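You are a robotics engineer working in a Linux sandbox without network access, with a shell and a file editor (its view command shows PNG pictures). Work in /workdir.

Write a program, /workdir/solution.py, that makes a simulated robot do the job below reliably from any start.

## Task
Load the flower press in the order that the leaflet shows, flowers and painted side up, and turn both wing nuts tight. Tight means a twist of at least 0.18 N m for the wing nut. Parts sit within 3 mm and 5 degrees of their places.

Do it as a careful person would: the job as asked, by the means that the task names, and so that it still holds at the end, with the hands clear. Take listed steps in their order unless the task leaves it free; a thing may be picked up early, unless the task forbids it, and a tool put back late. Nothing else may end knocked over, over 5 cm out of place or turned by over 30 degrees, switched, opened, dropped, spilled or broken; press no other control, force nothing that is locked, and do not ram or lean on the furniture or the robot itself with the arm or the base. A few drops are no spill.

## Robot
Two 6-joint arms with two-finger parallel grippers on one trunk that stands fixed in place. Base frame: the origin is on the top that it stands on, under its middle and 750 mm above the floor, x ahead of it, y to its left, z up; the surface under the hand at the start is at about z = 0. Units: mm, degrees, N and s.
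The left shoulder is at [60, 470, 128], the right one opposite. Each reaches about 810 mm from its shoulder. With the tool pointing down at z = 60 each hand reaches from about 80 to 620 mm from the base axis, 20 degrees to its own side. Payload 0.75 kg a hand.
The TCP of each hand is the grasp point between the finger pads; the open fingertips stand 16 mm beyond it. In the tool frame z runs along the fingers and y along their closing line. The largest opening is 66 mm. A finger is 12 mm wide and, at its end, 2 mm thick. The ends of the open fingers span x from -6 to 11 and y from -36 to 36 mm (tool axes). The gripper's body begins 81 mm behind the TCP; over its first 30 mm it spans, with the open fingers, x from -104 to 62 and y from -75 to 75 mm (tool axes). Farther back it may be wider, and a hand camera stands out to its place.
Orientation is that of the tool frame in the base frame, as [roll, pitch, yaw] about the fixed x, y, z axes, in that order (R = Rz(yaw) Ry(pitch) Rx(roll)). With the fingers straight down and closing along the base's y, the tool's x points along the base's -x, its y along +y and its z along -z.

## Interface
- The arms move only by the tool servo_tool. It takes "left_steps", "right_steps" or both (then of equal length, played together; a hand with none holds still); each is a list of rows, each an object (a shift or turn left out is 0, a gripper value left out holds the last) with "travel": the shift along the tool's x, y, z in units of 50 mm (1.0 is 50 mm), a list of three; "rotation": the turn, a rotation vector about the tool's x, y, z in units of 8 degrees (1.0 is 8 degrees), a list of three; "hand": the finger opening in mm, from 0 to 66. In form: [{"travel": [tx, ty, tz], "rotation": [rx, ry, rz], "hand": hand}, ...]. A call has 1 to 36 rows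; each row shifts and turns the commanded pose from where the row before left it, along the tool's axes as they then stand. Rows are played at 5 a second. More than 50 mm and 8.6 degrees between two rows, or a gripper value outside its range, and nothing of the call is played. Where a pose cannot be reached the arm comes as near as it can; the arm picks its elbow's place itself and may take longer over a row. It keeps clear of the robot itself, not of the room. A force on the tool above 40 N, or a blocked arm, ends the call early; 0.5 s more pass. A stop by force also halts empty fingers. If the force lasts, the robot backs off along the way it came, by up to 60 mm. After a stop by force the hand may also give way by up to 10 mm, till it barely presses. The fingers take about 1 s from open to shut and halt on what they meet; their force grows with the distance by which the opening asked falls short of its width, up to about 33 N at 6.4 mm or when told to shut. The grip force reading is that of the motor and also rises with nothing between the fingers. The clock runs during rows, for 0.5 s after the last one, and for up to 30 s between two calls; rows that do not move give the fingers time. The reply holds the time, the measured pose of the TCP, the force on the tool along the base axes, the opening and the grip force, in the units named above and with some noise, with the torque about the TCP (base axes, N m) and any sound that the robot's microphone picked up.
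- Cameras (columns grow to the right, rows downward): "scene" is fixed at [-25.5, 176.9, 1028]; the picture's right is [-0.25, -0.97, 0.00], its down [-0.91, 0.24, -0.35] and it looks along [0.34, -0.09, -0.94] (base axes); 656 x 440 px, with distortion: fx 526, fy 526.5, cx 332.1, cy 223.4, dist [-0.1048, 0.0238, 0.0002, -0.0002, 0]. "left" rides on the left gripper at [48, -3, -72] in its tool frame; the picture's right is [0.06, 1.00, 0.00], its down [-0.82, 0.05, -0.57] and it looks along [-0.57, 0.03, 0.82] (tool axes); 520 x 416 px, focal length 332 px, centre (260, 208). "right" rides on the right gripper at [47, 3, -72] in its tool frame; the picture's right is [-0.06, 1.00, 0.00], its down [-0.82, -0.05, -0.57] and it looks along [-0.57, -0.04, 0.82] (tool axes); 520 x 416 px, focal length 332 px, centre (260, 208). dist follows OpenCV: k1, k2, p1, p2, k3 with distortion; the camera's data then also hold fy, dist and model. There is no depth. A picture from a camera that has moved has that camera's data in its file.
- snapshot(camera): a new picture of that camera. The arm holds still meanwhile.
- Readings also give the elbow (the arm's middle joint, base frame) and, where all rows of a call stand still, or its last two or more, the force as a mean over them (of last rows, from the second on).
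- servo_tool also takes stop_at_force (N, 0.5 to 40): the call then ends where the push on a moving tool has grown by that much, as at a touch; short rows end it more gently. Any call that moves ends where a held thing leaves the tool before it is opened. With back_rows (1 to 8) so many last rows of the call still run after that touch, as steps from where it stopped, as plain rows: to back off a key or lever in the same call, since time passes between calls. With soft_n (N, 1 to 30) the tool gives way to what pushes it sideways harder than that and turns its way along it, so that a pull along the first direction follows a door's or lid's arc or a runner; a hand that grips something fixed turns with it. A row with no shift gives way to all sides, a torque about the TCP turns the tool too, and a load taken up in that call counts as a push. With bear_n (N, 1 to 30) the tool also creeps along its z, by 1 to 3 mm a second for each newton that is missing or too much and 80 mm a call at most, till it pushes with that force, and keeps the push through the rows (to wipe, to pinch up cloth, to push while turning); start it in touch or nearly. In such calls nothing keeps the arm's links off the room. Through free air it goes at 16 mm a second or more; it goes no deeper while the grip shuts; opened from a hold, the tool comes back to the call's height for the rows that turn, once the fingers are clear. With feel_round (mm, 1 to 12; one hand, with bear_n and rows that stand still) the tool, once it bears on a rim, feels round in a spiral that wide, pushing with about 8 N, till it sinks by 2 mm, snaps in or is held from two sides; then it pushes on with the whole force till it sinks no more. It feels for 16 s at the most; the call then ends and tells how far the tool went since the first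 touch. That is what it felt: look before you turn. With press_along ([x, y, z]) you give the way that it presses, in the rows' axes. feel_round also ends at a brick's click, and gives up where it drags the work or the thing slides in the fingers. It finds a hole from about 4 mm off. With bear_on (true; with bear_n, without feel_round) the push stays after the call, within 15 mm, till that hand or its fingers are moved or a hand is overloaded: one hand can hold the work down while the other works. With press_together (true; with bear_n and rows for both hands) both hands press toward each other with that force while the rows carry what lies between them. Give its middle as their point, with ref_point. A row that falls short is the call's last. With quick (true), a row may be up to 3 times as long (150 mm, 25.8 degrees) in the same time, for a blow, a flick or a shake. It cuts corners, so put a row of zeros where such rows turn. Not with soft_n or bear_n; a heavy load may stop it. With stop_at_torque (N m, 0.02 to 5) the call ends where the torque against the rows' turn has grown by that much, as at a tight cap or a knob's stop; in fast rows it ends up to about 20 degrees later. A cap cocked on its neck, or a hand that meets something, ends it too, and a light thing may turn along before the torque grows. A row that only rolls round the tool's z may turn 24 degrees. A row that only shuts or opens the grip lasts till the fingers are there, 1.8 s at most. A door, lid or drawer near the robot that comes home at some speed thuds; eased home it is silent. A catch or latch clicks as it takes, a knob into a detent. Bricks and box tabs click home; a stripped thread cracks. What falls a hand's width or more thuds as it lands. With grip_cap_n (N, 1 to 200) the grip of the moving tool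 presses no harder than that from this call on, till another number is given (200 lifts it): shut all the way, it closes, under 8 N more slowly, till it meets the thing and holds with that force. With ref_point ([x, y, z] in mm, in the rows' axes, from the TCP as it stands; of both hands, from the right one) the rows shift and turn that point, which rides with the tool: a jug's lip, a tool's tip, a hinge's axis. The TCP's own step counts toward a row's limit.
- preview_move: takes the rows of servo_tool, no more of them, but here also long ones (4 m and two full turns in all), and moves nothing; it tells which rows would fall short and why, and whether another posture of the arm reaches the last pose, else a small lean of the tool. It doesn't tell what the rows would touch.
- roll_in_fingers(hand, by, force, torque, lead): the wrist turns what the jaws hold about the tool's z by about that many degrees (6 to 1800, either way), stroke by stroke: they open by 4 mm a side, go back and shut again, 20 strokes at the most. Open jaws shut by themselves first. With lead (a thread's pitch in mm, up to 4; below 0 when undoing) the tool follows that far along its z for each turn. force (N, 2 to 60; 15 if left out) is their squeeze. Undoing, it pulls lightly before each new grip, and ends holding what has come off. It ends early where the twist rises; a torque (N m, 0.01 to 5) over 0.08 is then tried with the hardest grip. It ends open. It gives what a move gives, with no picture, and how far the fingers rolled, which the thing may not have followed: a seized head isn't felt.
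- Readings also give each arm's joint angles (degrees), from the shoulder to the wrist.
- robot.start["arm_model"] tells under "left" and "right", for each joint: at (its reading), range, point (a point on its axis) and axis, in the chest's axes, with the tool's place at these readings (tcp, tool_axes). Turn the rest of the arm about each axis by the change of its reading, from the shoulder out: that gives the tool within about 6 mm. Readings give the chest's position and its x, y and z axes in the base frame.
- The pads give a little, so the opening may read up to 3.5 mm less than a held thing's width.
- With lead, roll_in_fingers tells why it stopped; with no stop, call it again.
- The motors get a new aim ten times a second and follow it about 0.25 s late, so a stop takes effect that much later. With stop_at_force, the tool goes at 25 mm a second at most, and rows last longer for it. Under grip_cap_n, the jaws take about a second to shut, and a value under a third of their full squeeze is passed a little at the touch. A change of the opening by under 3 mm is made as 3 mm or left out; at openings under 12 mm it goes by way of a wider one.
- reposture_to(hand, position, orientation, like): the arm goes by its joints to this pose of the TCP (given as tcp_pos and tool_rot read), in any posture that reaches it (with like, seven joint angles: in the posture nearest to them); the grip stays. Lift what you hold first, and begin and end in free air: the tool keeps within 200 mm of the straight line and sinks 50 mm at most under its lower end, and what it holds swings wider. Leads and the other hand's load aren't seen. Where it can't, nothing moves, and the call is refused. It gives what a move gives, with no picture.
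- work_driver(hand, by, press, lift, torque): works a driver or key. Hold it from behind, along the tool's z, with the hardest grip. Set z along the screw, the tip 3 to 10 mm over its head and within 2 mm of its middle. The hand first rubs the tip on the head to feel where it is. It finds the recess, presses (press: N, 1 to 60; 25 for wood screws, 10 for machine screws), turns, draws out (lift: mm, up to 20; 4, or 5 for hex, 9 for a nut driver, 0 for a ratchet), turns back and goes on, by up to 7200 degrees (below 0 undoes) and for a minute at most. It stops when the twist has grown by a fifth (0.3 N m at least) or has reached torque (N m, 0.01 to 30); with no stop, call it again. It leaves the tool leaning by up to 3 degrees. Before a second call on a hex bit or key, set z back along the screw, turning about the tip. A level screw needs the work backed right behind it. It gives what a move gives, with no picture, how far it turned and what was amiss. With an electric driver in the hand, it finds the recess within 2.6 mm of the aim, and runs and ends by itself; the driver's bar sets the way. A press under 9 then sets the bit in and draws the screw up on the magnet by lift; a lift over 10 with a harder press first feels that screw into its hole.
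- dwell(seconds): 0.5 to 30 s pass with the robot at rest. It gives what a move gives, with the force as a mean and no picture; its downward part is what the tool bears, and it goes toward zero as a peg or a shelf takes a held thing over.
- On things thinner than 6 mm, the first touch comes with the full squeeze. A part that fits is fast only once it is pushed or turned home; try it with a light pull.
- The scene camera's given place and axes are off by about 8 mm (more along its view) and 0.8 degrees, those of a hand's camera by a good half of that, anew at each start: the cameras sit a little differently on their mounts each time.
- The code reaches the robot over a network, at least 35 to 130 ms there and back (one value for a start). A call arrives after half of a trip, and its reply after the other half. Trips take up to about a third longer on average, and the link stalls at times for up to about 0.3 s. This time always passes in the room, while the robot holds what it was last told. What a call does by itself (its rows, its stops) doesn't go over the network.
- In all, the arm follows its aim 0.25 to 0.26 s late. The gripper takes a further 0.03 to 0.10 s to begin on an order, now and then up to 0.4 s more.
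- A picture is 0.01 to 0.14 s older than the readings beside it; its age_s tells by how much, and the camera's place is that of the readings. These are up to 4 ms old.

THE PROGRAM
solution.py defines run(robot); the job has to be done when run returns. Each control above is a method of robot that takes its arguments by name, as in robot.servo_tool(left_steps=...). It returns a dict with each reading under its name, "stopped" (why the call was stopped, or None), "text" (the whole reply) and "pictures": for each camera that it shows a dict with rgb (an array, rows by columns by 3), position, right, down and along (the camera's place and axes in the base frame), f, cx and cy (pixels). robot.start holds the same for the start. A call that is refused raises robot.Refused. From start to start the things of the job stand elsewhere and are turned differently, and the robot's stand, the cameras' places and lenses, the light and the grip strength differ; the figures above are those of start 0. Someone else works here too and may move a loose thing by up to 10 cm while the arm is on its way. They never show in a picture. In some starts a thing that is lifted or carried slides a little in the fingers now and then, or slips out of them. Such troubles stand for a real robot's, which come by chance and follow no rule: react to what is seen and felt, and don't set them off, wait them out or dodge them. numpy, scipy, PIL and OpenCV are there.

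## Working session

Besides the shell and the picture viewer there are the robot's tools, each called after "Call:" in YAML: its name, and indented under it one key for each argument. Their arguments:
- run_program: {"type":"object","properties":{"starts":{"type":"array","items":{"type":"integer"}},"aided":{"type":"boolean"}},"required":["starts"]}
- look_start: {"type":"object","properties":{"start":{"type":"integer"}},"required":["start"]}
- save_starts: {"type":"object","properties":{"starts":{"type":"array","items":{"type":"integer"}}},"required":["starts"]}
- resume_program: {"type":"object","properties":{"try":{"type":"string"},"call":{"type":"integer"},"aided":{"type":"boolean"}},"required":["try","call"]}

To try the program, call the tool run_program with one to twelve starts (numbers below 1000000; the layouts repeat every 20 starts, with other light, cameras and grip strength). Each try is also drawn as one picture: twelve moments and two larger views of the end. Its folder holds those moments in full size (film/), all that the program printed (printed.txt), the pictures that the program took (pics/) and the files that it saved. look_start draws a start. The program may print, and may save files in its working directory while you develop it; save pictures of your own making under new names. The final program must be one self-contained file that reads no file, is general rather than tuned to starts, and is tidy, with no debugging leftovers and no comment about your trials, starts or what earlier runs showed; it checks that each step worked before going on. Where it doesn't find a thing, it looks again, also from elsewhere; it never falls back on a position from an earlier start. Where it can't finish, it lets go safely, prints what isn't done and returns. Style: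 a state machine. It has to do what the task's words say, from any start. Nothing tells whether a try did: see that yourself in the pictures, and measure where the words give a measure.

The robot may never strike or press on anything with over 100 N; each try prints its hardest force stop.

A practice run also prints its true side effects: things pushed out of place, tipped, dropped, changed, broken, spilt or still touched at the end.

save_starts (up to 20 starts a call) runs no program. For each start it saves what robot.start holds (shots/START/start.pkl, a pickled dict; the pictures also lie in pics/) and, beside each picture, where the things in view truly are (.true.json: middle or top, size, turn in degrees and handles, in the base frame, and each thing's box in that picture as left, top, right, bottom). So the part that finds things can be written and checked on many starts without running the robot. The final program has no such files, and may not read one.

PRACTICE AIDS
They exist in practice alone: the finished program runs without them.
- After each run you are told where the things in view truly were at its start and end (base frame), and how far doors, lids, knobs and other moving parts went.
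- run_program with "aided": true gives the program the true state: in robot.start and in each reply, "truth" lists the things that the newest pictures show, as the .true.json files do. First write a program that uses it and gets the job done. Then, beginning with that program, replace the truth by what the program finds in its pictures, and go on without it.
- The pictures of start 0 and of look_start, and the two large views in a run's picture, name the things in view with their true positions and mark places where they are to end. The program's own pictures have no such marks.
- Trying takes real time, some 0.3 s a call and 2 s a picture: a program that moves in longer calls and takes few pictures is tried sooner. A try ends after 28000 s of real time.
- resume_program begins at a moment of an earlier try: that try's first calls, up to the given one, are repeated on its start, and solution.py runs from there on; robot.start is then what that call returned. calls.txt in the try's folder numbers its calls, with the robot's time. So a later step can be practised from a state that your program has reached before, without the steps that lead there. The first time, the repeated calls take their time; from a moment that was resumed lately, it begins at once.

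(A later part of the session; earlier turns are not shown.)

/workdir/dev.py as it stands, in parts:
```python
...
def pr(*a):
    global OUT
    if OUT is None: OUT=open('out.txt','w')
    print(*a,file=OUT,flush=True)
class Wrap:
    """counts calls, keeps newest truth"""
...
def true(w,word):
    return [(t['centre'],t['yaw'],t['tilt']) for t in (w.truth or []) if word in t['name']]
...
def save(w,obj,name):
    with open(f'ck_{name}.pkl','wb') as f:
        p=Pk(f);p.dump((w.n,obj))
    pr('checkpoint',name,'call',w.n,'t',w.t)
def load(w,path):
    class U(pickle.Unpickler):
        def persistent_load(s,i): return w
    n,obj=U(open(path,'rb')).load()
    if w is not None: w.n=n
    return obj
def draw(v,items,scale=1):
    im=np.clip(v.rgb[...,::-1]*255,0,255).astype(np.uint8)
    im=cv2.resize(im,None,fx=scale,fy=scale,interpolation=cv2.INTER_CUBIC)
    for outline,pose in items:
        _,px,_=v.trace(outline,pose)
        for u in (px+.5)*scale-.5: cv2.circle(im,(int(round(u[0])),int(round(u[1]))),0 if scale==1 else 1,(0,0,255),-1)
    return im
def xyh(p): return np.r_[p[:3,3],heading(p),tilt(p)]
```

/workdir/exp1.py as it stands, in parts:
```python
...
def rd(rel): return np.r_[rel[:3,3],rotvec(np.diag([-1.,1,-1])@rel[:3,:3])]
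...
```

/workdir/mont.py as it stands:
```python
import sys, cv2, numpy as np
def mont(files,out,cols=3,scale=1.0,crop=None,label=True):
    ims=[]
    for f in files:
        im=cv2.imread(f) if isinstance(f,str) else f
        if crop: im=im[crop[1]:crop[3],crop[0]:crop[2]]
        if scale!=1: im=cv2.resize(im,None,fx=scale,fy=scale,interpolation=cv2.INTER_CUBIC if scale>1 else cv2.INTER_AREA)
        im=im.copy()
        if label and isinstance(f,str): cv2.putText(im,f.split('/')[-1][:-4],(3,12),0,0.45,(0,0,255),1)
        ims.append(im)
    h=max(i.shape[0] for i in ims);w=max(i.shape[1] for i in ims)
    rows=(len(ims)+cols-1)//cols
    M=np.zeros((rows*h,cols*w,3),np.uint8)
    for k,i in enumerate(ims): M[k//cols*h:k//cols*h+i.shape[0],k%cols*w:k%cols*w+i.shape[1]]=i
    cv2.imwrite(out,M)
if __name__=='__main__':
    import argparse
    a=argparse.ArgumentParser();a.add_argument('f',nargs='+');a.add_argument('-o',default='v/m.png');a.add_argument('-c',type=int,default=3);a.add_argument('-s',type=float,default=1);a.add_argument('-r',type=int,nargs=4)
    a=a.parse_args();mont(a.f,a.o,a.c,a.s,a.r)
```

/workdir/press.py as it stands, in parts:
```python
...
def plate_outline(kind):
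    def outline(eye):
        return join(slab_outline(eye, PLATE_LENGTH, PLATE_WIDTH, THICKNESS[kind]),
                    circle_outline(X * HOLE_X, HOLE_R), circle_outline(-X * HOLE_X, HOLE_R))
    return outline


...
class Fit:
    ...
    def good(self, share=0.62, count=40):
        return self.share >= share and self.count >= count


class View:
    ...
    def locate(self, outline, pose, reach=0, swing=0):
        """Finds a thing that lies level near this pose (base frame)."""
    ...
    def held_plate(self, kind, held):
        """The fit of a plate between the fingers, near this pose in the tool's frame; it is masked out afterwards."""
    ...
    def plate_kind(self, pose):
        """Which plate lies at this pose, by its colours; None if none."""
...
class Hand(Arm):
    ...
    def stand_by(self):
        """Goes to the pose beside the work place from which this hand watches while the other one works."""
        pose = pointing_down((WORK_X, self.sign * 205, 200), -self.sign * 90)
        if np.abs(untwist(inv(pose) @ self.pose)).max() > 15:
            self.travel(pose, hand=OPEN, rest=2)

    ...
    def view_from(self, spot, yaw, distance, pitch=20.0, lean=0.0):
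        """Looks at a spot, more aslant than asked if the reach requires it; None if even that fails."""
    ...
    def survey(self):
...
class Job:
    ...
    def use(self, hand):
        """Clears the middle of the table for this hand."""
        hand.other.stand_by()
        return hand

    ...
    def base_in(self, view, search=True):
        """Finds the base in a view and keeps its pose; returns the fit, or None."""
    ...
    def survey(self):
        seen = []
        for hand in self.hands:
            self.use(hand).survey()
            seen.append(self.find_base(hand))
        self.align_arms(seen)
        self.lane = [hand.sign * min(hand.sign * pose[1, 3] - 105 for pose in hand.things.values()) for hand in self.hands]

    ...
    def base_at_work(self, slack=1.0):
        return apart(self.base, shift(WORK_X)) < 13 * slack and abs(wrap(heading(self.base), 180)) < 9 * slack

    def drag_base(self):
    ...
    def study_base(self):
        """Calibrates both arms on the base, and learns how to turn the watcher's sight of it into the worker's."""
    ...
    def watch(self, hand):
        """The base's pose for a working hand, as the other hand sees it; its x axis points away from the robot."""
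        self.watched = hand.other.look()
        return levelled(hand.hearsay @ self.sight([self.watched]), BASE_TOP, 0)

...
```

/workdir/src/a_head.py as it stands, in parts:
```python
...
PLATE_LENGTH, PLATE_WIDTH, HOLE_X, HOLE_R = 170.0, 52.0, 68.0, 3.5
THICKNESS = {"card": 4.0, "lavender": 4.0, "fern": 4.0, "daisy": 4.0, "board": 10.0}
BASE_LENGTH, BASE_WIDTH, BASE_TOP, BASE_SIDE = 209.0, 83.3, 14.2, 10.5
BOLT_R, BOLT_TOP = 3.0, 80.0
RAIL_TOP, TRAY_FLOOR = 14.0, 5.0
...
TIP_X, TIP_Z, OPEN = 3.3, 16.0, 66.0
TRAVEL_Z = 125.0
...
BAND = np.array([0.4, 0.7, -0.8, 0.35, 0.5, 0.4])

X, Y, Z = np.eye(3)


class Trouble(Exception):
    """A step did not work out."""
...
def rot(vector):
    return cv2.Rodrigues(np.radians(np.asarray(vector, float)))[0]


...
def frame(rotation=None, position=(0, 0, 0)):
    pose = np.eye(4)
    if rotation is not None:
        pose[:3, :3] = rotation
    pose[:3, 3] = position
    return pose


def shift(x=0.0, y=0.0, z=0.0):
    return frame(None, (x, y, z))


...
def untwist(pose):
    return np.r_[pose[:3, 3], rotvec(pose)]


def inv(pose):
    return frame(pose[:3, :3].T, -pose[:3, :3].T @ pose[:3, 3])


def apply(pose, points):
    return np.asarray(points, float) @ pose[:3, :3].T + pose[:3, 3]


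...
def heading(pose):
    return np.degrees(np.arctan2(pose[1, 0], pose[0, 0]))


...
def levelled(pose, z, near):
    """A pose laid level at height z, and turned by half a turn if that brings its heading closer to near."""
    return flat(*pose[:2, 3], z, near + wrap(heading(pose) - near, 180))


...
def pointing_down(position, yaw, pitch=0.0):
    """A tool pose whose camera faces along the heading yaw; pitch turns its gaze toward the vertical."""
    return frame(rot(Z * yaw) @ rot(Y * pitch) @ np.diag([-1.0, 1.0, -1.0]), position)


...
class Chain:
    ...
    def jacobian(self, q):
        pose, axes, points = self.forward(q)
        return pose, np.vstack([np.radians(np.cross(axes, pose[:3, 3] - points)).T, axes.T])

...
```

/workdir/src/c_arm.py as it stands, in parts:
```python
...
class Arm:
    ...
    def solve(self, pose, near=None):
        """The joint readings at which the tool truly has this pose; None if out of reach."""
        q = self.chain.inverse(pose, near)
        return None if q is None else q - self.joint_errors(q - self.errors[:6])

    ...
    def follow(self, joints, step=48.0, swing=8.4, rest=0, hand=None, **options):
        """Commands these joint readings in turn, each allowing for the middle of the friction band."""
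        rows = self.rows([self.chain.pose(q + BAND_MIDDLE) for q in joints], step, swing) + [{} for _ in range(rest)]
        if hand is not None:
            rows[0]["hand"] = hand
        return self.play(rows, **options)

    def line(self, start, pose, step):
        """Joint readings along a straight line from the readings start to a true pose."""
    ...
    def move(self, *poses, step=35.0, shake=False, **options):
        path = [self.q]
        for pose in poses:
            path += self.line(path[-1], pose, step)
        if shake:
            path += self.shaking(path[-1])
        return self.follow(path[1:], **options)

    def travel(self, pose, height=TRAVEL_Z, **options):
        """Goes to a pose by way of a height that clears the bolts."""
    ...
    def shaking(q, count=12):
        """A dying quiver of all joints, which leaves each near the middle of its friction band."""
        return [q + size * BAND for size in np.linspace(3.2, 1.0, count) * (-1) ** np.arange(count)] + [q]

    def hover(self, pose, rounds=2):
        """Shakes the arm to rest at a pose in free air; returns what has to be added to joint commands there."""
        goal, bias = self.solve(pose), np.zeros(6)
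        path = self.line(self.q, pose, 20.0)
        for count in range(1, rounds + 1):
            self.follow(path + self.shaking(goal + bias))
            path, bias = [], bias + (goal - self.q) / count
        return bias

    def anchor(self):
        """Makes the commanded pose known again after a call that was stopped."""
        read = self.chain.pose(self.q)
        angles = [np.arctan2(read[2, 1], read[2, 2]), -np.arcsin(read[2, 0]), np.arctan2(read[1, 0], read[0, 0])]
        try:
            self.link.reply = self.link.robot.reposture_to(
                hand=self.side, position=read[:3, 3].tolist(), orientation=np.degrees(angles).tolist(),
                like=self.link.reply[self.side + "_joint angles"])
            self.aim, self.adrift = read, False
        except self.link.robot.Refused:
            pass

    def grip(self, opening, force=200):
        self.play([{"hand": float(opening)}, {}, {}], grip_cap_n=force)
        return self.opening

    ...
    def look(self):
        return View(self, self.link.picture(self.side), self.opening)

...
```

```bash
cd /workdir && cat src/e_job.py src/f_plates.py dev.py exp1.py off.py build.sh; cat solution.py | head -150
```

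```text
# ---------------------------------------------------------------- the job

def trailing(base, end, targets, steps=12):
    """The ways (x, y, heading) that the base takes when one bolt is dragged straight to each of the targets."""
    lever = end * HOLE_X
    bolt = apply(base, X * lever)[:2]
    step, yaw, path = (targets - bolt) / steps, np.full(len(targets), np.radians(heading(base))), []
    for count in range(1, steps + 1):
        yaw = yaw + (np.cos(yaw) * step[:, 1] - np.sin(yaw) * step[:, 0]) * lever / (BASE_GYRATION ** 2 + lever ** 2)
        path.append(np.c_[bolt + count * step - lever * np.c_[np.cos(yaw), np.sin(yaw)], np.degrees(yaw)])


class Job:
    def __init__(self, robot):
        self.link = Link(robot)
        self.left = Hand(self.link, "left", ["card"])
        self.right = Hand(self.link, "right", ["lavender", "fern", "daisy", "board"])
        self.hands = [self.left, self.right]
        self.left.other, self.right.other = self.right, self.left
        self.base = self.home = None
        self.stack, self.covered = 0.0, [0.0, 0.0]

    def use(self, hand):
        """Clears the middle of the table for this hand."""
        hand.other.stand_by()
        return hand

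    # The base

    def base_in(self, view, search=True):
        """Finds the base in a view and keeps its pose; returns the fit, or None."""
        outline, fit = base_outline(self.stack, self.covered), None
        if view and self.base is not None:
            fit = view.locate(outline, self.base, 10, 6)
        if view and not (fit and fit.good(0.7)):
            fit = view.base(self.stack, self.covered) if search else None
        if fit:
            self.base = levelled(fit.pose, BASE_TOP, 0.0 if self.base is None else heading(self.base))
        return fit

    def find_base(self, hand):
        self.use(hand)
        spots = [(315, 0, 0), (315, -70, 30), (315, 70, -30), (230, 0, -50), (400, 0, 0)]
        for x, y, swing in ([] if self.base is None else [(*self.base[:2, 3], 0)]) + spots:
            if self.base_in(hand.view_from((x, y, 15), hand.outward((x, y)) + swing, 310)):
                return self.base
        raise Trouble("the base is not to be seen")

    def align_arms(self, seen):
        """Turns each arm's picture of the table about its first joint till both agree on the base."""
        def residuals(angles):
            a, b = (hand.swivelled(angle) @ pose for hand, angle, pose in zip(self.hands, angles, seen))
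            return np.r_[(a - b)[:2, 3], wrap(heading(a) - heading(b), 180) / 0.3, angles / 2]

        for hand, angle, pose in zip(self.hands, gauss_newton(residuals, np.zeros(2), 2)[0], seen):
            hand.errors[0] += angle
            hand.things = {name: hand.swivelled(angle) @ place for name, place in hand.things.items()}
            self.base = levelled(hand.swivelled(angle) @ pose, BASE_TOP, heading(self.base))

    def survey(self):
        seen = []
        for hand in self.hands:
            self.use(hand).survey()
            seen.append(self.find_base(hand))
        self.align_arms(seen)
        self.lane = [hand.sign * min(hand.sign * pose[1, 3] - 105 for pose in hand.things.values()) for hand in self.hands]

    def plan_drag(self):
        """The hand, the bolt and the base's way that bring it nearest to the work place, clear of the trays."""
        grid, plans = np.arange(-120, 121, 4.0), []
        for hand, end in itertools.product(self.hands, (1, -1)):
            bolt, shoulder = apply(self.base, X * end * HOLE_X)[:2], hand.chain.shoulder[:2]
            if np.linalg.norm(bolt - shoulder) < 565:
                targets = bolt + np.array([(x, y) for x in grid for y in grid])
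                path = trailing(self.base, end, targets[np.linalg.norm(targets - shoulder, axis=1) < 560])
                x, y, yaw = path.transpose(2, 0, 1)
                half = BASE_LENGTH / 2 * abs(np.sin(np.radians(yaw))) + BASE_WIDTH / 2 * abs(np.cos(np.radians(yaw)))
                over = np.maximum(y + half - self.lane[0], self.lane[1] - y + half).clip(0) + (WORK_X - 40 - x).clip(0)
                cost = ((x[-1] - WORK_X) ** 2 + y[-1] ** 2 + (1.7 * wrap(yaw[-1], 180)) ** 2
                        + (20 * (over - over[0].min()).clip(0).max(0)) ** 2 + 0.01 * np.linalg.norm(bolt - shoulder))
                plans.append((cost.min(), hand, end, path[:, cost.argmin()]))
        if not plans:
            raise Trouble("the base is out of reach")
        return min(plans, key=lambda plan: plan[0])[1:]

    def base_at_work(self, slack=1.0):
        return apart(self.base, shift(WORK_X)) < 13 * slack and abs(wrap(heading(self.base), 180)) < 9 * slack

    def drag_base(self):
        hand, end, path = self.plan_drag()
        self.use(hand)
        bolt = apply(self.base, [end * HOLE_X, 0, self.stack + self.covered[end < 0] + TIP_Z + 6])
        grasp = pointing_down(bolt, hand.outward(bolt)) @ shift(-TIP_X)
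        hand.travel(grasp, step=25, hand=40.0)
        if hand.grip(0) > 2:
            hand.move(*(flat(x, y, BASE_TOP, yaw) @ inv(self.base) @ grasp for x, y, yaw in path), step=12)
            self.base = flat(*path[-1, :2], BASE_TOP, path[-1, 2])
        hand.grip(40)
        hand.travel(shift(z=TRAVEL_Z - hand.pose[2, 3]) @ hand.pose, hand=OPEN)
        self.find_base(hand)

    def study_base(self):
        """Calibrates both arms on the base, and learns how to turn the watcher's sight of it into the worker's."""
        near, aside = {}, {}
        for hand in self.hands:
            self.use(hand)
            name, middle, yaw = ("base", len(hand.sightings)), self.base[:3, 3], wrap(heading(self.base), 180)
            views = [hand.view_from(middle, yaw - hand.sign * swing, 240, 15) for swing in (180, 90)]
            for back in (100, 60):
                hand.travel(pointing_down((middle[0] - back, middle[1], TRAVEL_Z), yaw), rest=3)
                views.append(hand.look())
            hand.stand_by()
            views.append(hand.look())
            fits = [self.base_in(view, search=False) for view in views]
            if not all(fits[2:]):
                raise Trouble("the base is not where it was")
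            for view, fit in zip(views, fits):
                if fit:
                    hand.note(view, name, BASE_TOP, fit)
            hand.calibrate()
            near[hand], aside[hand] = views[2:4], views[4]
        self.align_arms([self.sight(near[hand]) for hand in self.hands])
        for hand in self.hands:
            hand.hearsay = self.sight(near[hand]) @ inv(self.sight([aside[hand.other]]))

    def sight(self, views):
        """The base's pose as a mean over views that show it."""
        poses = [self.base for view in views if self.base_in(view, search=False)]
        if not poses:
            raise Trouble("the base is not where it was")
        return flat(*np.mean([pose[:3, 3] for pose in poses], 0), heading(poses[0]) + np.mean(
            [wrap(heading(pose) - heading(poses[0])) for pose in poses]))

    def watch(self, hand):
        """The base's pose for a working hand, as the other hand sees it; its x axis points away from the robot."""
        self.watched = hand.other.look()
        return levelled(hand.hearsay @ self.sight([self.watched]), BASE_TOP, 0)

    # Plates

    def find_plate(self, hand, kind):
        """The pose of a loose plate of this kind, measured from close by."""
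        name = min((name for name in hand.things if name[0] == kind), key=lambda name: hand.things[name][0, 3])
        pose = hand.things.pop(name)
        pose = levelled(pose, pose[2, 3], -hand.sign * 90)
        view = hand.view_from(pose[:3, 3], heading(pose), 200)
        fit = view.locate(plate_outline(kind), pose, 8, 6)
        if not fit.good(0.7):
            raise Trouble(f"the {kind} is not where it was")
        return levelled(fit.pose, pose[2, 3], heading(pose))

    def pick_plate(self, hand, kind):
        plate = self.find_plate(hand, kind)
        grasp = pointing_down((*plate[:2, 3], TRAY_FLOOR + TIP_Z), heading(plate)) @ shift(-TIP_X)
        hand.move(shift(z=30) @ grasp, step=25)
        hand.hover(shift(z=1) @ grasp, 2)
        held = inv(hand.pose) @ plate
        if abs(hand.grip(0, 20) - PLATE_WIDTH + 1) > 3:
            raise Trouble(f"the {kind} was missed")
        hand.move(shift(z=TRAVEL_Z - grasp[2, 3]) @ grasp)
        return frame(np.diag([-1.0, 1.0, -1.0]), held[:3, 3] * [1, 0, 1])

    def thread(self, hand, on_tips, depth=12.0):
        """Lowers a held part, quivering, past the pose in which it meets the bolt tips; returns how far it sank."""
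        bias = hand.hover(shift(z=8) @ on_tips)
        self.hook("hover", hand, on_tips)
        path = [hand.solve(shift(z=z) @ on_tips) for z in np.linspace(7, 0, 8)]
        sinking = -np.eye(6)[1] / hand.chain.jacobian(path[-1])[1][2, 1]
        path += [path[-1] + sinking * z for z in np.linspace(1, depth, 14)]
        hand.follow([q + bias + 2.2 * (-1) ** i * BAND for i, q in enumerate(path)] + [path[-1] + bias])
        return (on_tips - hand.pose)[2, 3]

    def lay_plate(self, kind):
        hand = self.use(self.left if kind == "card" else self.right)
        held = self.pick_plate(hand, kind)
        for _ in range(6):
            held = self.sight_bolts(hand, kind, held)
            on_tips = levelled(self.base, BOLT_TOP + THICKNESS[kind], 0) @ inv(held)
            self.held = held
            sunk = self.thread(hand, on_tips)
            fit = hand.look().held_plate(kind, held)
            plate = hand.pose @ fit.pose
            ends = BOLT_TOP + THICKNESS[kind] - apply(plate, [X * HOLE_X, -X * HOLE_X])[:, 2]
            self.hook("end", hand, on_tips, sunk, ends, fit)
            if ends.min() > 4:
                break
            hand.move(shift(z=20) @ on_tips, step=10)
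            held = fit.pose
        else:
            raise Trouble(f"the {kind} does not go onto the bolts")
        low = shift(z=BASE_TOP + self.stack + TIP_Z - 1 - on_tips[2, 3]) @ on_tips
        hand.move(low, step=8)
        hand.grip(OPEN)
        hand.move(shift(z=TRAVEL_Z - low[2, 3]) @ low)
        self.stack += THICKNESS[kind]
        view = hand.view_from(self.base[:3, 3] - X * 25, wrap(heading(self.base), 180), 230, 10)
        self.base_in(view)
        self.hook("laid", hand, view, kind)
"""dev harness: logging, checkpoints, truth"""
import sys, os, pickle, time, copy
sys.path.insert(0,'/workdir')
import numpy as np, cv2
import press as P
from press import *
np.set_printoptions(precision=2,suppress=True,linewidth=170)
OUT=None
def pr(*a):
    global OUT
    if OUT is None: OUT=open('out.txt','w')
    print(*a,file=OUT,flush=True)
class Wrap:
    """counts calls, keeps newest truth"""
    def __init__(s,robot,n=0):
        s._r=robot; s.start=robot.start; s.Refused=robot.Refused; s.n=n; s.truth=robot.start.get('truth'); s.t=0
    def __getattr__(s,name):
        f=getattr(s._r,name)
        def g(**k):
            s.n+=1
            r=f(**k)
            if r.get('truth'): s.truth=r['truth']
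            if 'time_s' in r: s.t=r['time_s']
            return r
        return g
def true(w,word):
    return [(t['centre'],t['yaw'],t['tilt']) for t in (w.truth or []) if word in t['name']]
class Pk(pickle.Pickler):
    def persistent_id(s,o): return 'robot' if isinstance(o,Wrap) else None
def save(w,obj,name):
    with open(f'ck_{name}.pkl','wb') as f:
        p=Pk(f);p.dump((w.n,obj))
    pr('checkpoint',name,'call',w.n,'t',w.t)
def load(w,path):
    class U(pickle.Unpickler):
        def persistent_load(s,i): return w
    n,obj=U(open(path,'rb')).load()
    if w is not None: w.n=n
    return obj
def draw(v,items,scale=1):
    im=np.clip(v.rgb[...,::-1]*255,0,255).astype(np.uint8)
    im=cv2.resize(im,None,fx=scale,fy=scale,interpolation=cv2.INTER_CUBIC)
    for outline,pose in items:
        _,px,_=v.trace(outline,pose)
        for u in (px+.5)*scale-.5: cv2.circle(im,(int(round(u[0])),int(round(u[1]))),0 if scale==1 else 1,(0,0,255),-1)
    return im
def xyh(p): return np.r_[p[:3,3],heading(p),tilt(p)]
from dev import *
def pick(w,J,h,name,force=15,prot=4):
    kind=name[0]; p=h.things[name]; top=p[2,3]
    yaw=-h.sign*90+wrap(heading(p)+h.sign*90,180); p=flat(*p[:3,3],yaw)
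    v=h.view_from(p[:3,3],yaw,200,20)
    f=v.locate(plate_outline(kind),p,8,6); pr('plate',xyh(f.pose),f.share,f.count)
    p=levelled(f.pose,top,yaw)
    g=pointing_down(p[:3,3]+Z*(TIP_Z-THICKNESS[kind]-prot),heading(p))@shift(-TIP_X)
    h.move(shift(z=25)@g,step=25)
    t=w.t; ok=h.settle(g,(1,1.2,.6),3); pr('settle',ok,w.t-t,untwist(inv(g)@h.pose))
    rel=inv(h.pose)@p
    pr('grip',h.grip(0,force),J.link.reply[h.side+'_finger_force'],untwist(inv(g)@h.pose))
    h.move(shift(z=TRAVEL_Z-g[2,3])@g,rest=2)
    return rel
def in_hand(h,v,kind,rel,spread=(3,.7,2,.7,2,.7)):
    prior=inv(h.mount)@rel
    f=v.fit(plate_outline(kind),prior,spread,(12,8,5,3,2,2))
    return h.mount@f.pose,f
def rd(rel): return np.r_[rel[:3,3],rotvec(np.diag([-1.,1,-1])@rel[:3,:3])]
def in_hand2(h,v,kind,rel):
    prior=inv(h.mount)@rel
    f=v.fit(plate_outline(kind),prior,(2,.7,3,.7,2,.7),(5,4,3,2,2))
    return h.mount@f.pose,f
def remeasure(w,J,h,kind,rel,b,verbose=False):
    bs=[]
    for dy in (50,-50):
        above=shift(z=BOLT_TOP-BASE_TOP+THICKNESS[kind]+16)@b
        h.move(above@shift(y=dy)@inv(rel),rest=2)
        v=h.look(); rel,f=in_hand2(h,v,kind,rel)
        pts=v.project(apply(f.pose,[[87,28,0],[-87,28,0],[-87,-28,0],[87,-28,0]]))
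        m=np.zeros(v.free.shape,np.uint8);cv2.fillPoly(m,[np.round(pts).astype(np.int32)],1)
        v.free&=m==0
        fb=v.locate(base_outline(J.stack),b); bs.append(xyh(fb.pose))
        if verbose: pr('   in hand',rd(rel),round(f.share,2),'base',xyh(fb.pose),fb.count)
    m=np.mean(bs,0)
    return rel,flat(m[0],m[1],BASE_TOP,m[3])
from scipy.spatial.transform import Rotation as SR
def anchor(w,J,h):
    r=h.chain.pose(h.q)
    J.link.reply=w.reposture_to(hand=h.side,position=r[:3,3].tolist(),orientation=SR.from_matrix(r[:3,:3]).as_euler('xyz',degrees=True).tolist()); h.aim=r
def hover(h,pose,rounds=2):
    goal,bias=h.solve(pose),np.zeros(6); path=h.line(h.q,pose,20.)
    for c in range(rounds):
        h.follow(path+h.shaking(goal+bias,12),step=49,swing=8.4)
        path,bias=[],bias+(goal-h.q)/(c+1)
    return bias
"""offline helpers"""
import pickle, time, json, glob, numpy as np, cv2
import press as P
from press import *
from dev import load, draw, xyh
from mont import mont
np.set_printoptions(precision=2,suppress=True,linewidth=170)
class FakeRobot:
    def __init__(s,start): s.start=start
def pic(png):
    d=json.load(open(png[:-4]+'.json')); d['rgb']=cv2.imread(png)[...,::-1].copy(); return d
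def lview(h,png,opening=66.1):
    p=pic(png); q=h.chain.inverse(camera_pose(p)@inv(h.nominal_mount))
    if q is not None: h.q=q
    return View(h,p,opening)
def last(): return sorted(glob.glob('/workdir/runs/*'))[-1]
#!/bin/bash
cd /workdir; cat src/*.py > press.py
import sys; sys.path.insert(0,'/workdir')
from exp1 import *
def run(robot):
    w=Wrap(robot)
    J=Job(w)
    J.survey()
    for i in range(7):
        if J.base_at_work(): break
        J.drag_base()
    J.study_base(); pr('base',xyh(J.base),true(w,'base'),w.t,[untwist(inv(J.base)@h.hearsay@J.base) for h in J.hands])
    save(w,J,'ready')
    for h,kind in ((J.left,'card'),(J.right,'fern')):
        J.use(h); held=J.pick_plate(h,kind)
        h.travel(levelled(J.base,BOLT_TOP+25,0)@inv(held),height=110,rest=2)
        for k in range(12):
            var='ABC'[k%3]
            f=h.look().held_plate(kind,held); held=f.pose
            b=J.watch(h); top=shift(z=BOLT_TOP-BASE_TOP+4)@b
            on=top@inv(frame(np.diag([-1.,1,-1])@rot(Z*rd(held)[5]),held[:3,3]))
            goal=h.solve(shift(z=5)@on); bias=np.zeros(6); path=h.line(h.q,shift(z=5)@on,20.)
            for c in range(1,5):
                h.follow(path+h.shaking(goal+bias),rest=1); cmd=goal+bias
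                e=untwist(inv(top)@h.pose@held)
                path,bias=[],bias+(goal-h.q)/c
                if var=='B' and c==2 or var!='B' and np.hypot(*e[:2])+abs(e[5])*1.2<1.1: break
            v=h.other.look(); tb=true(w,'base'); tp=[t for t in w.truth if t['centre'][2]>60 and t['size'][0]==170]
            T=flat(*tb[0][0][:2],BASE_TOP,wrap(tb[0][1],180)); d=apply(inv(T),np.array(tp[0]['centre']))
            fb=v.locate(base_outline(J.stack),J.base); cam=v.camera
            fp=v.fit(plate_outline(kind),v_prior:=inv(cam)@inv(h.hearsay)@h.pose@held,(3,3,3,1,1,1))
            ow=untwist(inv(top)@h.hearsay@cam@fp.pose)
            if k==0: cv2.imwrite(f'w{h.side}.png',draw(v,[(base_outline(J.stack),fb.seen),(plate_outline(kind),fp.pose)]))
            sink=-np.eye(6)[1]/h.chain.jacobian(goal)[1][2,1]
            if var=='A': path=[cmd+sink*z for z in np.linspace(3,18,8)]
            if var=='C': path=[cmd+sink*z+1.3*(-1)**i*BAND*(z>6) for i,z in enumerate(np.linspace(3,18,12))]+[cmd+sink*18]
            if var=='B': path=[goal+bias+sink*z+2.2*(-1)**i*BAND for i,z in enumerate(np.linspace(1,18,18))]+[goal+bias+sink*18]
            h.follow(path); e2=untwist(inv(top)@h.pose@held)
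            f=h.look().held_plate(kind,held)
            pr(h.side,var,c,'est',e[[0,1,2,5]],'true-est',d[:2]-e[:2],'watch-est',(ow-e)[[0,1,2,5]],'end',e2[:3],'IN ' if e2[2]<-4 else 'out','pitch',round(rd(f.pose)[4],2),xyh(b)[[0,1,3]])
            h.follow([goal+bias+sink*z for z in (10,0,-10,-18)],rest=1)
        # put the plate on for good or give up
        h.move(shift(y=h.sign*130)@h.pose); h.move(shift(z=30-h.pose[2,3])@h.pose); h.grip(OPEN); h.move(shift(z=90)@h.pose)
```

View /workdir/start0/pics/000_scene.png

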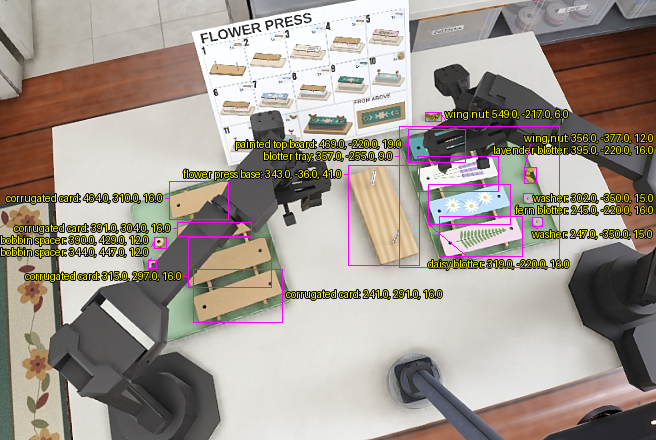

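```bash
cd /workdir && ls shots/0 shots/0/pics runs/018_start0 runs/018_start0/pics | head -80; python3 - <<'E'
import json,glob
for s in range(20):
    f=sorted(glob.glob(f'shots/{s}/pics/*scene*.true.json'))[0]
    t=json.load(open(f))
    t=t if isinstance(t,list) else t.get('things',t)
    if s==0: 
        for a in t: print(a)
    print(s,[(a['name'][:8],[round(x) for x in a['centre']],round(a['yaw']),round(a['tilt'])) for a in t if 'nut' in a['name'] or 'leaf' in a['name']])
E
```

```text
runs/018_start0:
calls.txt
ck_ready.pkl
film
film.png
out.txt
pics
printed.txt
solution.py
wleft.png
wright.png

runs/018_start0/pics:
000_left.json
000_left.png
000_right.json
000_right.png
000_scene.json
000_scene.png
004_left.json
004_left.png
006_left.json
006_left.png
009_left.json
009_left.png
012_left.json
012_left.png
014_left.json
014_left.png
017_left.json
017_left.png
019_left.json
019_left.png
022_left.json
022_left.png
026_right.json
026_right.png
028_right.json
028_right.png
031_right.json
031_right.png
034_right.json
034_right.png
037_right.json
037_right.png
039_right.json
039_right.png
042_right.json
042_right.png
045_right.json
045_right.png
053_right.json
053_right.png
057_left.json
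057_left.png
060_left.json
060_left.png
062_left.json
062_left.png
065_left.json
065_left.png
067_left.json
067_left.png
070_right.json
070_right.png
072_right.json
072_right.png
075_right.json
075_right.png
077_right.json
077_right.png
079_right.json
079_right.png
082_left.json
082_left.png
090_left.json
090_left.png
091_right.json
091_right.png
094_right.json
{'name': 'flower press base', 'centre': [343.0, -36.0, 41.0], 'size': [210.0, 84.0, 81.0], 'yaw': 4.0, 'tilt': 0, 'foot_top_z': [0.0, 81.0], 'box': [348, 165, 419, 265]}
{'name': 'corrugated card', 'centre': [241.0, 291.0, 16.0], 'size': [170.0, 52.0, 4.0], 'yaw': -84.0, 'tilt': 0, 'foot_top_z': [14.0, 18.0], 'box': [193, 269, 282, 322]}
{'name': 'lavender blotter', 'centre': [395.0, -220.0, 16.0], 'size': [170.0, 52.0, 4.0], 'yaw': -91.0, 'tilt': 0, 'foot_top_z': [14.0, 18.0], 'box': [417, 156, 498, 191]}
{'name': 'corrugated card', 'centre': [315.0, 297.0, 16.0], 'size': [170.0, 52.0, 4.0], 'yaw': -85.0, 'tilt': 0, 'foot_top_z': [14.0, 18.0], 'box': [188, 237, 271, 287]}
{'name': 'fern blotter', 'centre': [245.0, -220.0, 16.0], 'size': [170.0, 52.0, 4.0], 'yaw': -90.0, 'tilt': 0, 'foot_top_z': [14.0, 18.0], 'box': [439, 216, 522, 256]}
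{'name': 'corrugated card', 'centre': [391.0, 304.0, 16.0], 'size': [170.0, 52.0, 4.0], 'yaw': -86.0, 'tilt': 0, 'foot_top_z': [14.0, 18.0], 'box': [177, 222, 251, 236]}
{'name': 'daisy blotter', 'centre': [319.0, -220.0, 16.0], 'size': [170.0, 52.0, 4.0], 'yaw': -89.0, 'tilt': 0, 'foot_top_z': [14.0, 18.0], 'box': [428, 184, 510, 224]}
{'name': 'corrugated card', 'centre': [464.0, 310.0, 16.0], 'size': [170.0, 52.0, 4.0], 'yaw': -87.0, 'tilt': 0, 'foot_top_z': [14.0, 18.0], 'box': [169, 181, 228, 219]}
{'name': 'painted top board', 'centre': [469.0, -220.0, 19.0], 'size': [170.0, 52.0, 10.0], 'yaw': -90.0, 'tilt': 0, 'foot_top_z': [14.0, 24.0], 'box': [408, 129, 465, 162]}
{'name': 'bobbin spacer', 'centre': [344.0, 447.0, 12.0], 'size': [20.0, 20.0, 13.0], 'yaw': -91.0, 'tilt': 0, 'foot_top_z': [5.0, 18.0], 'box': [148, 260, 156, 268]}
{'name': 'washer', 'centre': [247.0, -350.0, 15.0], 'size': [22.0, 22.0, 2.0], 'yaw': -90.0, 'tilt': 0, 'foot_top_z': [14.0, 16.0], 'box': [532, 217, 542, 226]}
{'name': 'bobbin spacer', 'centre': [390.0, 429.0, 12.0], 'size': [20.0, 20.0, 13.0], 'yaw': 105.0, 'tilt': 0, 'foot_top_z': [5.0, 18.0], 'box': [154, 237, 166, 248]}
{'name': 'washer', 'centre': [302.0, -350.0, 15.0], 'size': [22.0, 22.0, 2.0], 'yaw': -90.0, 'tilt': 0, 'foot_top_z': [14.0, 16.0], 'box': [523, 193, 533, 203]}
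{'name': 'wing nut', 'centre': [356.0, -377.0, 12.0], 'size': [37.0, 14.0, 20.0], 'yaw': -28.0, 'tilt': 90, 'foot_top_z': [0.0, 24.0], 'box': [524, 167, 536, 183]}
{'name': 'wing nut', 'centre': [549.0, -217.0, 6.0], 'size': [37.0, 14.0, 20.0], 'yaw': 83.0, 'tilt': 114, 'foot_top_z': [-5.0, 16.0], 'box': [425, 112, 441, 121]}
{'name': 'blotter tray', 'centre': [357.0, -255.0, 9.0], 'size': [270.0, 310.0, 17.0], 'yaw': -90.0, 'tilt': 0, 'foot_top_z': [0.0, 17.0], 'box': [399, 126, 559, 267]}
0 [('wing nut', [356, -377, 12], -28, 90), ('wing nut', [549, -217, 6], 83, 114)]
1 [('wing nut', [349, -449, 12], 108, 90)]
2 [('wing nut', [406, -367, 12], 71, 90), ('wing nut', [509, -419, 6], -5, 114)]
3 [('wing nut', [340, -445, 12], 135, 90), ('wing nut', [533, -335, 6], 9, 114)]
4 [('wing nut', [402, -389, 12], -28, 90), ('wing nut', [551, -210, 6], 99, 114)]
5 [('wing nut', [377, -348, 15], -10, 0)]
6 [('wing nut', [369, -342, 15], -12, 0), ('wing nut', [556, -272, 6], -34, 114)]
7 [('wing nut', [390, -436, 12], 94, 90), ('wing nut', [567, -385, 6], -172, 114)]
8 [('wing nut', [358, -415, 12], 44, 90)]
9 [('wing nut', [378, -425, 15], -11, 0), ('wing nut', [527, -444, 8], -152, 83)]
10 [('wing nut', [377, -448, 15], -10, 0), ('wing nut', [609, -418, 6], 148, 114)]
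11 [('wing nut', [400, -400, 7], 180, 104), ('wing nut', [420, -464, 7], -171, 90)]
12 [('wing nut', [344, -503, 12], -112, 19), ('wing nut', [539, -329, 7], -64, 90)]
13 [('wing nut', [396, -340, 12], -171, 90), ('wing nut', [607, -357, 6], -57, 114)]
14 [('wing nut', [330, -481, 12], -99, 90), ('wing nut', [598, -316, 6], 98, 114), ('press le', [630, -50, 133], -90, 0)]
15 [('wing nut', [360, -455, 12], 111, 90), ('wing nut', [490, -468, 12], 3, 90)]
16 [('wing nut', [360, -397, 9], 124, 75), ('wing nut', [425, -405, 6], -176, 114)]
17 [('wing nut', [363, -470, 12], 176, 90), ('wing nut', [585, -318, 6], 150, 114)]
18 [('wing nut', [377, -448, 15], -10, 0), ('wing nut', [475, -510, 6], -138, 114)]
19 [('wing nut', [321, -498, 10], -88, 93), ('wing nut', [474, -485, 12], 1, 90)]
```

```bash
cd /workdir && python3 - <<'E'
import re
s=open('src/c_arm.py').read()
a=s.index('    def hover(self'); b=s.index('    def anchor(self')
s=s[:a]+'''    def hover(self, pose, within, lever=0.0, rounds=4):
        """Shakes the arm to rest at a pose in free air; returns the joint command that holds it there.

        It goes on till the miss, in the tool's axes, is small against within (x, y, z); a degree of yaw counts
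        as lever millimetres.
        """
        goal, bias = self.solve(pose), np.zeros(6)
        path = self.line(self.q, pose, 20.0)
        for count in range(1, rounds + 1):
            command = goal + bias
            if self.follow(path + self.shaking(command), rest=1):
                raise Trouble(f"the {self.side} arm was stopped while lining up")
            miss = untwist(inv(pose) @ self.pose)
            if np.linalg.norm(miss[:3] / within) + lever * abs(miss[5]) / within[1] < 1:
                break
            path, bias = [], bias + (goal - self.q) / count
        return command

    def sink(self, command, depth):
        """Lowers the tool from a hover by the shoulder alone, which keeps it in line, and quivers as it goes."""
        down = -np.eye(6)[1] / self.chain.jacobian(command)[1][2, 1]
        path = [command + down * z + 1.3 * (-1) ** i * BAND * (z > 6) for i, z in enumerate(np.arange(3, depth, 1.4))]
        self.follow(path + [command + down * depth])
        return [command + down * z for z in (depth / 2, 0, -10, -18)]

'''+s[b:]
open('src/c_arm.py','w').write(s)
open('src/f_plates.py','w').write('''
    # Plates

    def find_plate(self, hand, kind):
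        """The pose of a loose plate of this kind, measured from close by."""
        name = min((name for name in hand.things if name[0] == kind), key=lambda name: hand.things[name][0, 3])
        pose = hand.things.pop(name)
        pose = levelled(pose, pose[2, 3], -hand.sign * 90)
        view = hand.view_from(pose[:3, 3], heading(pose), 200)
        fit = view.locate(plate_outline(kind), pose, 8, 6)
        if not fit.good(0.7):
            raise Trouble(f"the {kind} is not where it was")
        return levelled(fit.pose, pose[2, 3], heading(pose))

    def pick_plate(self, hand, kind):
        plate = self.find_plate(hand, kind)
        grasp = pointing_down((*plate[:2, 3], TRAY_FLOOR + TIP_Z), heading(plate)) @ shift(-TIP_X)
        hand.move(shift(z=30) @ grasp, step=25)
        hand.hover(shift(z=1) @ grasp, (3, 2, 2), 1.0, rounds=3)
        held = inv(hand.pose) @ plate
        if abs(hand.grip(0, 20) - PLATE_WIDTH + 1) > 3:
            raise Trouble(f"the {kind} was missed")
        hand.move(shift(z=TRAVEL_Z - grasp[2, 3]) @ grasp)
        return frame(UPSIDE_DOWN, held[:3, 3] * [1, 0, 1])

    def thread_plate(self, hand, kind, held):
        """Brings a held plate onto both bolts; returns the tool's pose at which it met their tips."""
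        height = BOLT_TOP + THICKNESS[kind]
        hand.travel(levelled(self.base, height + 20, 0) @ inv(held), height=110, rest=2)
        held = hand.look().held_plate(kind, held).pose
        for attempt in range(6):
            level = frame(UPSIDE_DOWN @ rot(Z * heading(frame(UPSIDE_DOWN) @ held)), held[:3, 3])
            on_tips = shift(z=height - BASE_TOP) @ self.watch(hand) @ shift(0.5) @ inv(level)
            command = hand.hover(shift(z=5) @ on_tips, (1.1, 1.1, 5), 1.2)
            self.hook("hover", hand, on_tips, held)
            way_back = hand.sink(command, 21)
            fit = hand.look().held_plate(kind, held)
            ends = height - apply(hand.pose @ fit.pose, [X * HOLE_X, -X * HOLE_X])[:, 2]
            self.hook("end", hand, on_tips, ends, fit)
            if ends.min() > 3.5:
                return on_tips
            hand.follow(way_back, rest=1)
            held = hand.look().held_plate(kind, fit.pose).pose
        raise Trouble(f"the {kind} does not go onto the bolts")

    def lay_plate(self, kind):
        hand = self.use(self.left if kind == "card" else self.right)
        on_tips = self.thread_plate(hand, kind, self.pick_plate(hand, kind))
        low = shift(z=BASE_TOP + self.stack + TIP_Z - 1 - on_tips[2, 3]) @ on_tips
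        hand.move(low, step=8)
        hand.grip(OPEN)
        hand.move(shift(z=TRAVEL_Z - low[2, 3]) @ low)
        self.stack += THICKNESS[kind]
        hand.stand_by()
        view = hand.look()
        self.base_in(view)
        self.hook("laid", hand, view, kind)
''')
s=open('src/a_head.py').read()
s=s.replace("X, Y, Z = np.eye(3)\n","X, Y, Z = np.eye(3)\nUPSIDE_DOWN = np.diag([-1.0, 1.0, -1.0])\n").replace("@ np.diag([-1.0, 1.0, -1.0]), position)","@ UPSIDE_DOWN, position)")
open('src/a_head.py','w').write(s)
E
./build.sh
cat > solution.py <<'E'
import sys; sys.path.insert(0,'/workdir')
from exp1 import *
ORDER=['card','lavender','card','fern','card','daisy','card','board']
def hooks(w,J):
    def hook(what,h,*a):
        if what=='hover':
            on,held=a; pr('  hover',round(w.t),untwist(inv(shift(z=5)@on)@h.pose)[[0,1,2,5]],'held',rd(held))
        if what=='end':
            on,ends,fit=a; pr('  end',ends,round(fit.share,2),fit.count,rd(fit.pose))
        if what=='laid':
            v,kind=a
            p=shift(z=J.stack)@J.base
            f=v.locate(plate_outline(kind),p); 
            pr('laid',kind,round(w.t),untwist(inv(p)@f.pose),round(f.share,2),f.count,v.plate_kind(p),xyh(J.base))
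            cv2.imwrite(f'laid{int(J.stack)}.png',draw(v,[(plate_outline(kind),f.seen)]))
    Job.hook=staticmethod(hook)
def run(robot):
    w=Wrap(robot)
    J=Job(w); hooks(w,J)
    J.survey(); J.home=J.base
    for i in range(7):
        if J.base_at_work(): break
        J.drag_base()
    J.study_base(); pr('base',xyh(J.base),true(w,'base'),w.t)
    save(w,J,'ready')
    for kind in ORDER:
        J.lay_plate(kind)
    J.left.stand_by(); J.right.stand_by(); J.left.look()
    save(w,J,'plates')
    for t in w.truth: pr(t['name'],t['centre'],t['yaw'],t['tilt'])
E
```

```text
(no output)
```

Call:
run_program:
  starts: [0,6]
  aided: true

```text
start 0: the program crashed; ended at 128 s after 62 calls; force stops 0; side effects: none; picture: runs/019_start0/film.png
truly, at the start (base frame, mm): flower press base middle [343.0, -36.0, 41.0], turned 4.0 degrees; corrugated card middle [241.0, 291.0, 16.0], turned -84.0 degrees; lavender blotter middle [395.0, -220.0, 16.0], turned -91.0 degrees; corrugated card middle [315.0, 297.0, 16.0], turned -85.0 degrees; fern blotter middle [245.0, -220.0, 16.0], turned -90.0 degrees; corrugated card middle [391.0, 304.0, 16.0], turned -86.0 degrees; daisy blotter middle [319.0, -220.0, 16.0], turned -89.0 degrees; corrugated card middle [464.0, 310.0, 16.0], turned -87.0 degrees; painted top board middle [469.0, -220.0, 19.0], turned -90.0 degrees; bobbin spacer middle [344.0, 447.0, 12.0], turned -91.0 degrees; washer middle [247.0, -350.0, 15.0], turned -90.0 degrees; bobbin spacer middle [390.0, 429.0, 12.0], turned 105.0 degrees; washer middle [302.0, -350.0, 15.0], turned -90.0 degrees; wing nut middle [356.0, -377.0, 12.0], turned -28.0 degrees; wing nut middle [549.0, -217.0, 6.0], turned 83.0 degrees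; blotter tray middle [357.0, -255.0, 9.0], turned -90.0 degrees
truly, at the end (base frame, mm): flower press base middle [276.0, -3.0, 41.0], turned -5.0 degrees; corrugated card middle [241.0, 291.0, 16.0], turned -84.0 degrees; lavender blotter middle [395.0, -220.0, 16.0], turned -91.0 degrees; corrugated card middle [315.0, 297.0, 16.0], turned -85.0 degrees; fern blotter middle [245.0, -220.0, 16.0], turned -90.0 degrees; corrugated card middle [391.0, 304.0, 16.0], turned -86.0 degrees; daisy blotter middle [319.0, -220.0, 16.0], turned -89.0 degrees; corrugated card middle [464.0, 310.0, 16.0], turned -87.0 degrees; painted top board middle [469.0, -220.0, 19.0], turned -90.0 degrees; bobbin spacer middle [344.0, 447.0, 12.0], turned -91.0 degrees; washer middle [247.0, -350.0, 15.0], turned -90.0 degrees; bobbin spacer middle [390.0, 429.0, 12.0], turned 105.0 degrees; wing nut middle [356.0, -377.0, 12.0], turned -28.0 degrees; wing nut middle [549.0, -217.0, 6.0], turned 83.0 degrees; blotter tray middle [357.0, -255.0, 9.0], turned -90.0 degrees; card tray middle [350.0, 335.0, 7.0], turned -85.0 degrees
Traceback (most recent call last):
  File "solution.py", line 24, in run
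    J.study_base(); pr('base',xyh(J.base),true(w,'base'),w.t)
    ~~~~~~~~~~~~^^
  File "/workdir/press.py", line 992, in study_base
    raise Trouble("the base is not where it was")
press.Trouble: the base is not where it was

start 6: the program ran to its end; ended at 458 s after 224 calls; force stops 0; side effects: none; picture: runs/019_start6/film.png
truly, at the start (base frame, mm): flower press base middle [274.0, 21.0, 41.0], turned -9.0 degrees; corrugated card middle [221.0, 338.0, 16.0], turned -90.0 degrees; lavender blotter middle [390.0, -215.0, 16.0], turned -93.0 degrees; corrugated card middle [295.0, 335.0, 16.0], turned -91.0 degrees; fern blotter middle [241.0, -211.0, 16.0], turned -92.0 degrees; corrugated card middle [371.0, 333.0, 16.0], turned -92.0 degrees; daisy blotter middle [315.0, -213.0, 16.0], turned -91.0 degrees; corrugated card middle [445.0, 331.0, 16.0], turned -93.0 degrees; painted top board middle [464.0, -217.0, 19.0], turned -92.0 degrees; bobbin spacer middle [336.0, 476.0, 12.0], turned 67.0 degrees; washer middle [239.0, -341.0, 15.0], turned -92.0 degrees; bobbin spacer middle [379.0, 490.0, 12.0], turned 179.0 degrees; washer middle [294.0, -342.0, 15.0], turned -92.0 degrees; wing nut middle [369.0, -342.0, 15.0], turned -12.0 degrees; wing nut middle [556.0, -272.0, 6.0], turned -34.0 degrees; blotter tray middle [352.0, -249.0, 9.0], turned -92.0 degrees
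truly, at the end (base frame, mm): flower press base middle [276.0, 12.0, 41.0], turned -1.0 degrees; corrugated card middle [276.0, 12.0, 18.0], turned -1.0 degrees; lavender blotter middle [277.0, 13.0, 22.0], turned 179.0 degrees; corrugated card middle [277.0, 12.0, 26.0], turned -1.0 degrees; fern blotter middle [277.0, 12.0, 30.0], turned 179.0 degrees; corrugated card middle [277.0, 12.0, 34.0], turned -1.0 degrees; daisy blotter middle [277.0, 12.0, 37.0], turned 179.0 degrees; corrugated card middle [277.0, 11.0, 41.0], turned -1.0 degrees; painted top board middle [277.0, 13.0, 48.0], turned 179.0 degrees; bobbin spacer middle [336.0, 478.0, 12.0], turned 67.0 degrees; washer middle [240.0, -342.0, 15.0], turned -92.0 degrees; bobbin spacer middle [380.0, 492.0, 12.0], turned 179.0 degrees; washer middle [295.0, -343.0, 15.0], turned -92.0 degrees; wing nut middle [370.0, -343.0, 15.0], turned -12.0 degrees; wing nut middle [556.0, -272.0, 6.0], turned -34.0 degrees; blotter tray middle [352.0, -250.0, 9.0], turned -92.0 degrees
```

```bash
cd /workdir; for d in $(ls -d runs/* | tail -2); do echo $d; cat $d/out.txt; done
```

```text
runs/019_start0
runs/019_start6
base [272.8    5.73  14.2   -0.65   0.  ] [([275.0, 7.0, 41.0], -1.0, 0)] 129.8
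checkpoint ready call 62 t 129.8
  hover 156 [ 0.51 -0.31 -1.8  -0.05] held [ 3.75 -0.57  6.05 -0.06  1.21  0.06]
  end [8.91 6.53] 0.91 75 [ 3.58 -0.78  5.37 -0.04  0.19  0.26]
laid card 168 [ 0.84 -1.04 -0.35  0.19 -0.01  0.25] 0.85 123 card [272.66   5.73  14.2   -0.56   0.  ]
  hover 203 [-0.59 -0.19  4.72  0.07] held [ 2.82 -0.29  6.53  0.26  0.03  0.  ]
  end [12.63  9.9 ] 0.84 68 [ 3.2  -0.32  6.07  0.33  0.28 -0.05]
laid lavender 215 [ 1.12  1.5   1.69  0.16  0.01 -0.16] 0.94 135 lavender [271.12   7.16  14.2   -0.77   0.  ]
  hover 237 [-0.47 -0.33 -1.12 -0.1 ] held [ 4.82 -0.59  4.69  0.1   0.85  0.28]
  end [3.69 9.57] 0.88 72 [ 4.48 -0.93  3.72  0.3  -2.88  0.55]
laid card 249 [ 0.79 -2.13 -0.97  0.26 -0.02 -0.08] 0.89 128 card [272.8    7.32  14.2   -0.77   0.  ]
  hover 277 [-1.12  1.48 -5.06 -0.06] held [ 3.97 -0.31  3.53  0.15  0.18 -0.16]
  end [6.87 4.36] 0.92 74 [ 4.17 -0.32  3.27  0.12  0.39 -0.16]
laid fern 289 [ 0.6   0.41  1.68  0.14  0.   -0.11] 0.96 138 fern [271.98   9.86  14.2   -0.86   0.  ]
  hover 318 [ 0.24 -1.23 -1.52 -0.02] held [ 4.08 -0.58  5.27  0.25  1.11  0.24]
  end [8.82 5.31] 0.91 74 [ 4.3  -0.59  5.2   0.25  0.57  0.26]
laid card 329 [ 0.88 -1.27 -0.97  0.28  0.01 -0.39] 0.92 133 card [273.36   9.45  14.2   -0.61   0.  ]
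  hover 351 [-0.07  0.13 -3.92  0.14] held [ 3.46 -0.29  5.24  0.13  0.24 -0.04]
  end [7.97 5.49] 0.91 74 [ 3.71 -0.3   5.18  0.15  0.39 -0.05]
laid daisy 362 [ 1.15  1.32  1.63  0.19  0.01 -0.19] 0.93 134 daisy [272.32  11.12  14.2   -1.01   0.  ]
  hover 399 [-1.16 -0.71 -3.12 -0.09] held [ 6.24 -0.59  4.21  0.    0.18  0.47]
  end [6.13 5.71] 0.92 73 [ 6.54 -0.61  4.18  0.03 -0.33  0.46]
laid card 410 [ 0.81 -1.78 -1.32  0.28 -0.01 -0.09] 0.92 132 card [273.59  10.84  14.2   -0.74   0.  ]
  hover 446 [-0.3  -0.89 -0.04 -0.17] held [ 6.31 -0.32 -0.41  0.12  0.24 -0.15]
  end [12.01  9.78] 0.96 75 [ 6.42 -0.29 -0.76  0.01  0.18 -0.19]
laid board 458 [ 0.47  0.98  1.1   0.2  -0.01  0.03] 0.88 127 board [272.56  11.61  14.2   -0.91   0.  ]
checkpoint plates call 224 t 457.6
flower press base [276.0, 12.0, 41.0] -1.0 0
corrugated card [276.0, 12.0, 18.0] -1.0 0
lavender blotter [277.0, 13.0, 22.0] 179.0 0
corrugated card [277.0, 12.0, 26.0] -1.0 0
fern blotter [277.0, 12.0, 30.0] 179.0 0
corrugated card [277.0, 12.0, 34.0] -1.0 0
daisy blotter [277.0, 12.0, 37.0] 179.0 0
corrugated card [277.0, 11.0, 41.0] -1.0 0
painted top board [277.0, 13.0, 48.0] 179.0 0
bobbin spacer [336.0, 478.0, 12.0] 67.0 0
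washer [240.0, -342.0, 15.0] -92.0 0
bobbin spacer [380.0, 492.0, 12.0] 179.0 0
washer [295.0, -343.0, 15.0] -92.0 0
wing nut [370.0, -343.0, 15.0] -12.0 0
wing nut [556.0, -272.0, 6.0] -34.0 114
blotter tray [352.0, -250.0, 9.0] -92.0 0cat: runs/019_start0/out.txt: No such file or directory
```

```bash
cd /workdir && tail -8 runs/019_start0/calls.txt; python3 mont.py $(ls runs/019_start0/pics/*.png | tail -6) -o v/m.png -c 3 -s 0.9; ls runs/019_start0/pics/*.png | tail -6
```

```text
55 117.9 s servo_tool
56 118.0 s snapshot
57 121.9 s servo_tool
58 122.0 s snapshot
59 123.6 s servo_tool
60 123.7 s snapshot
61 127.4 s servo_tool
62 127.5 s snapshot
runs/019_start0/pics/067_left.png
runs/019_start0/pics/070_right.png
runs/019_start0/pics/072_right.png
runs/019_start0/pics/075_right.png
runs/019_start0/pics/077_right.png
runs/019_start0/pics/079_right.png
```

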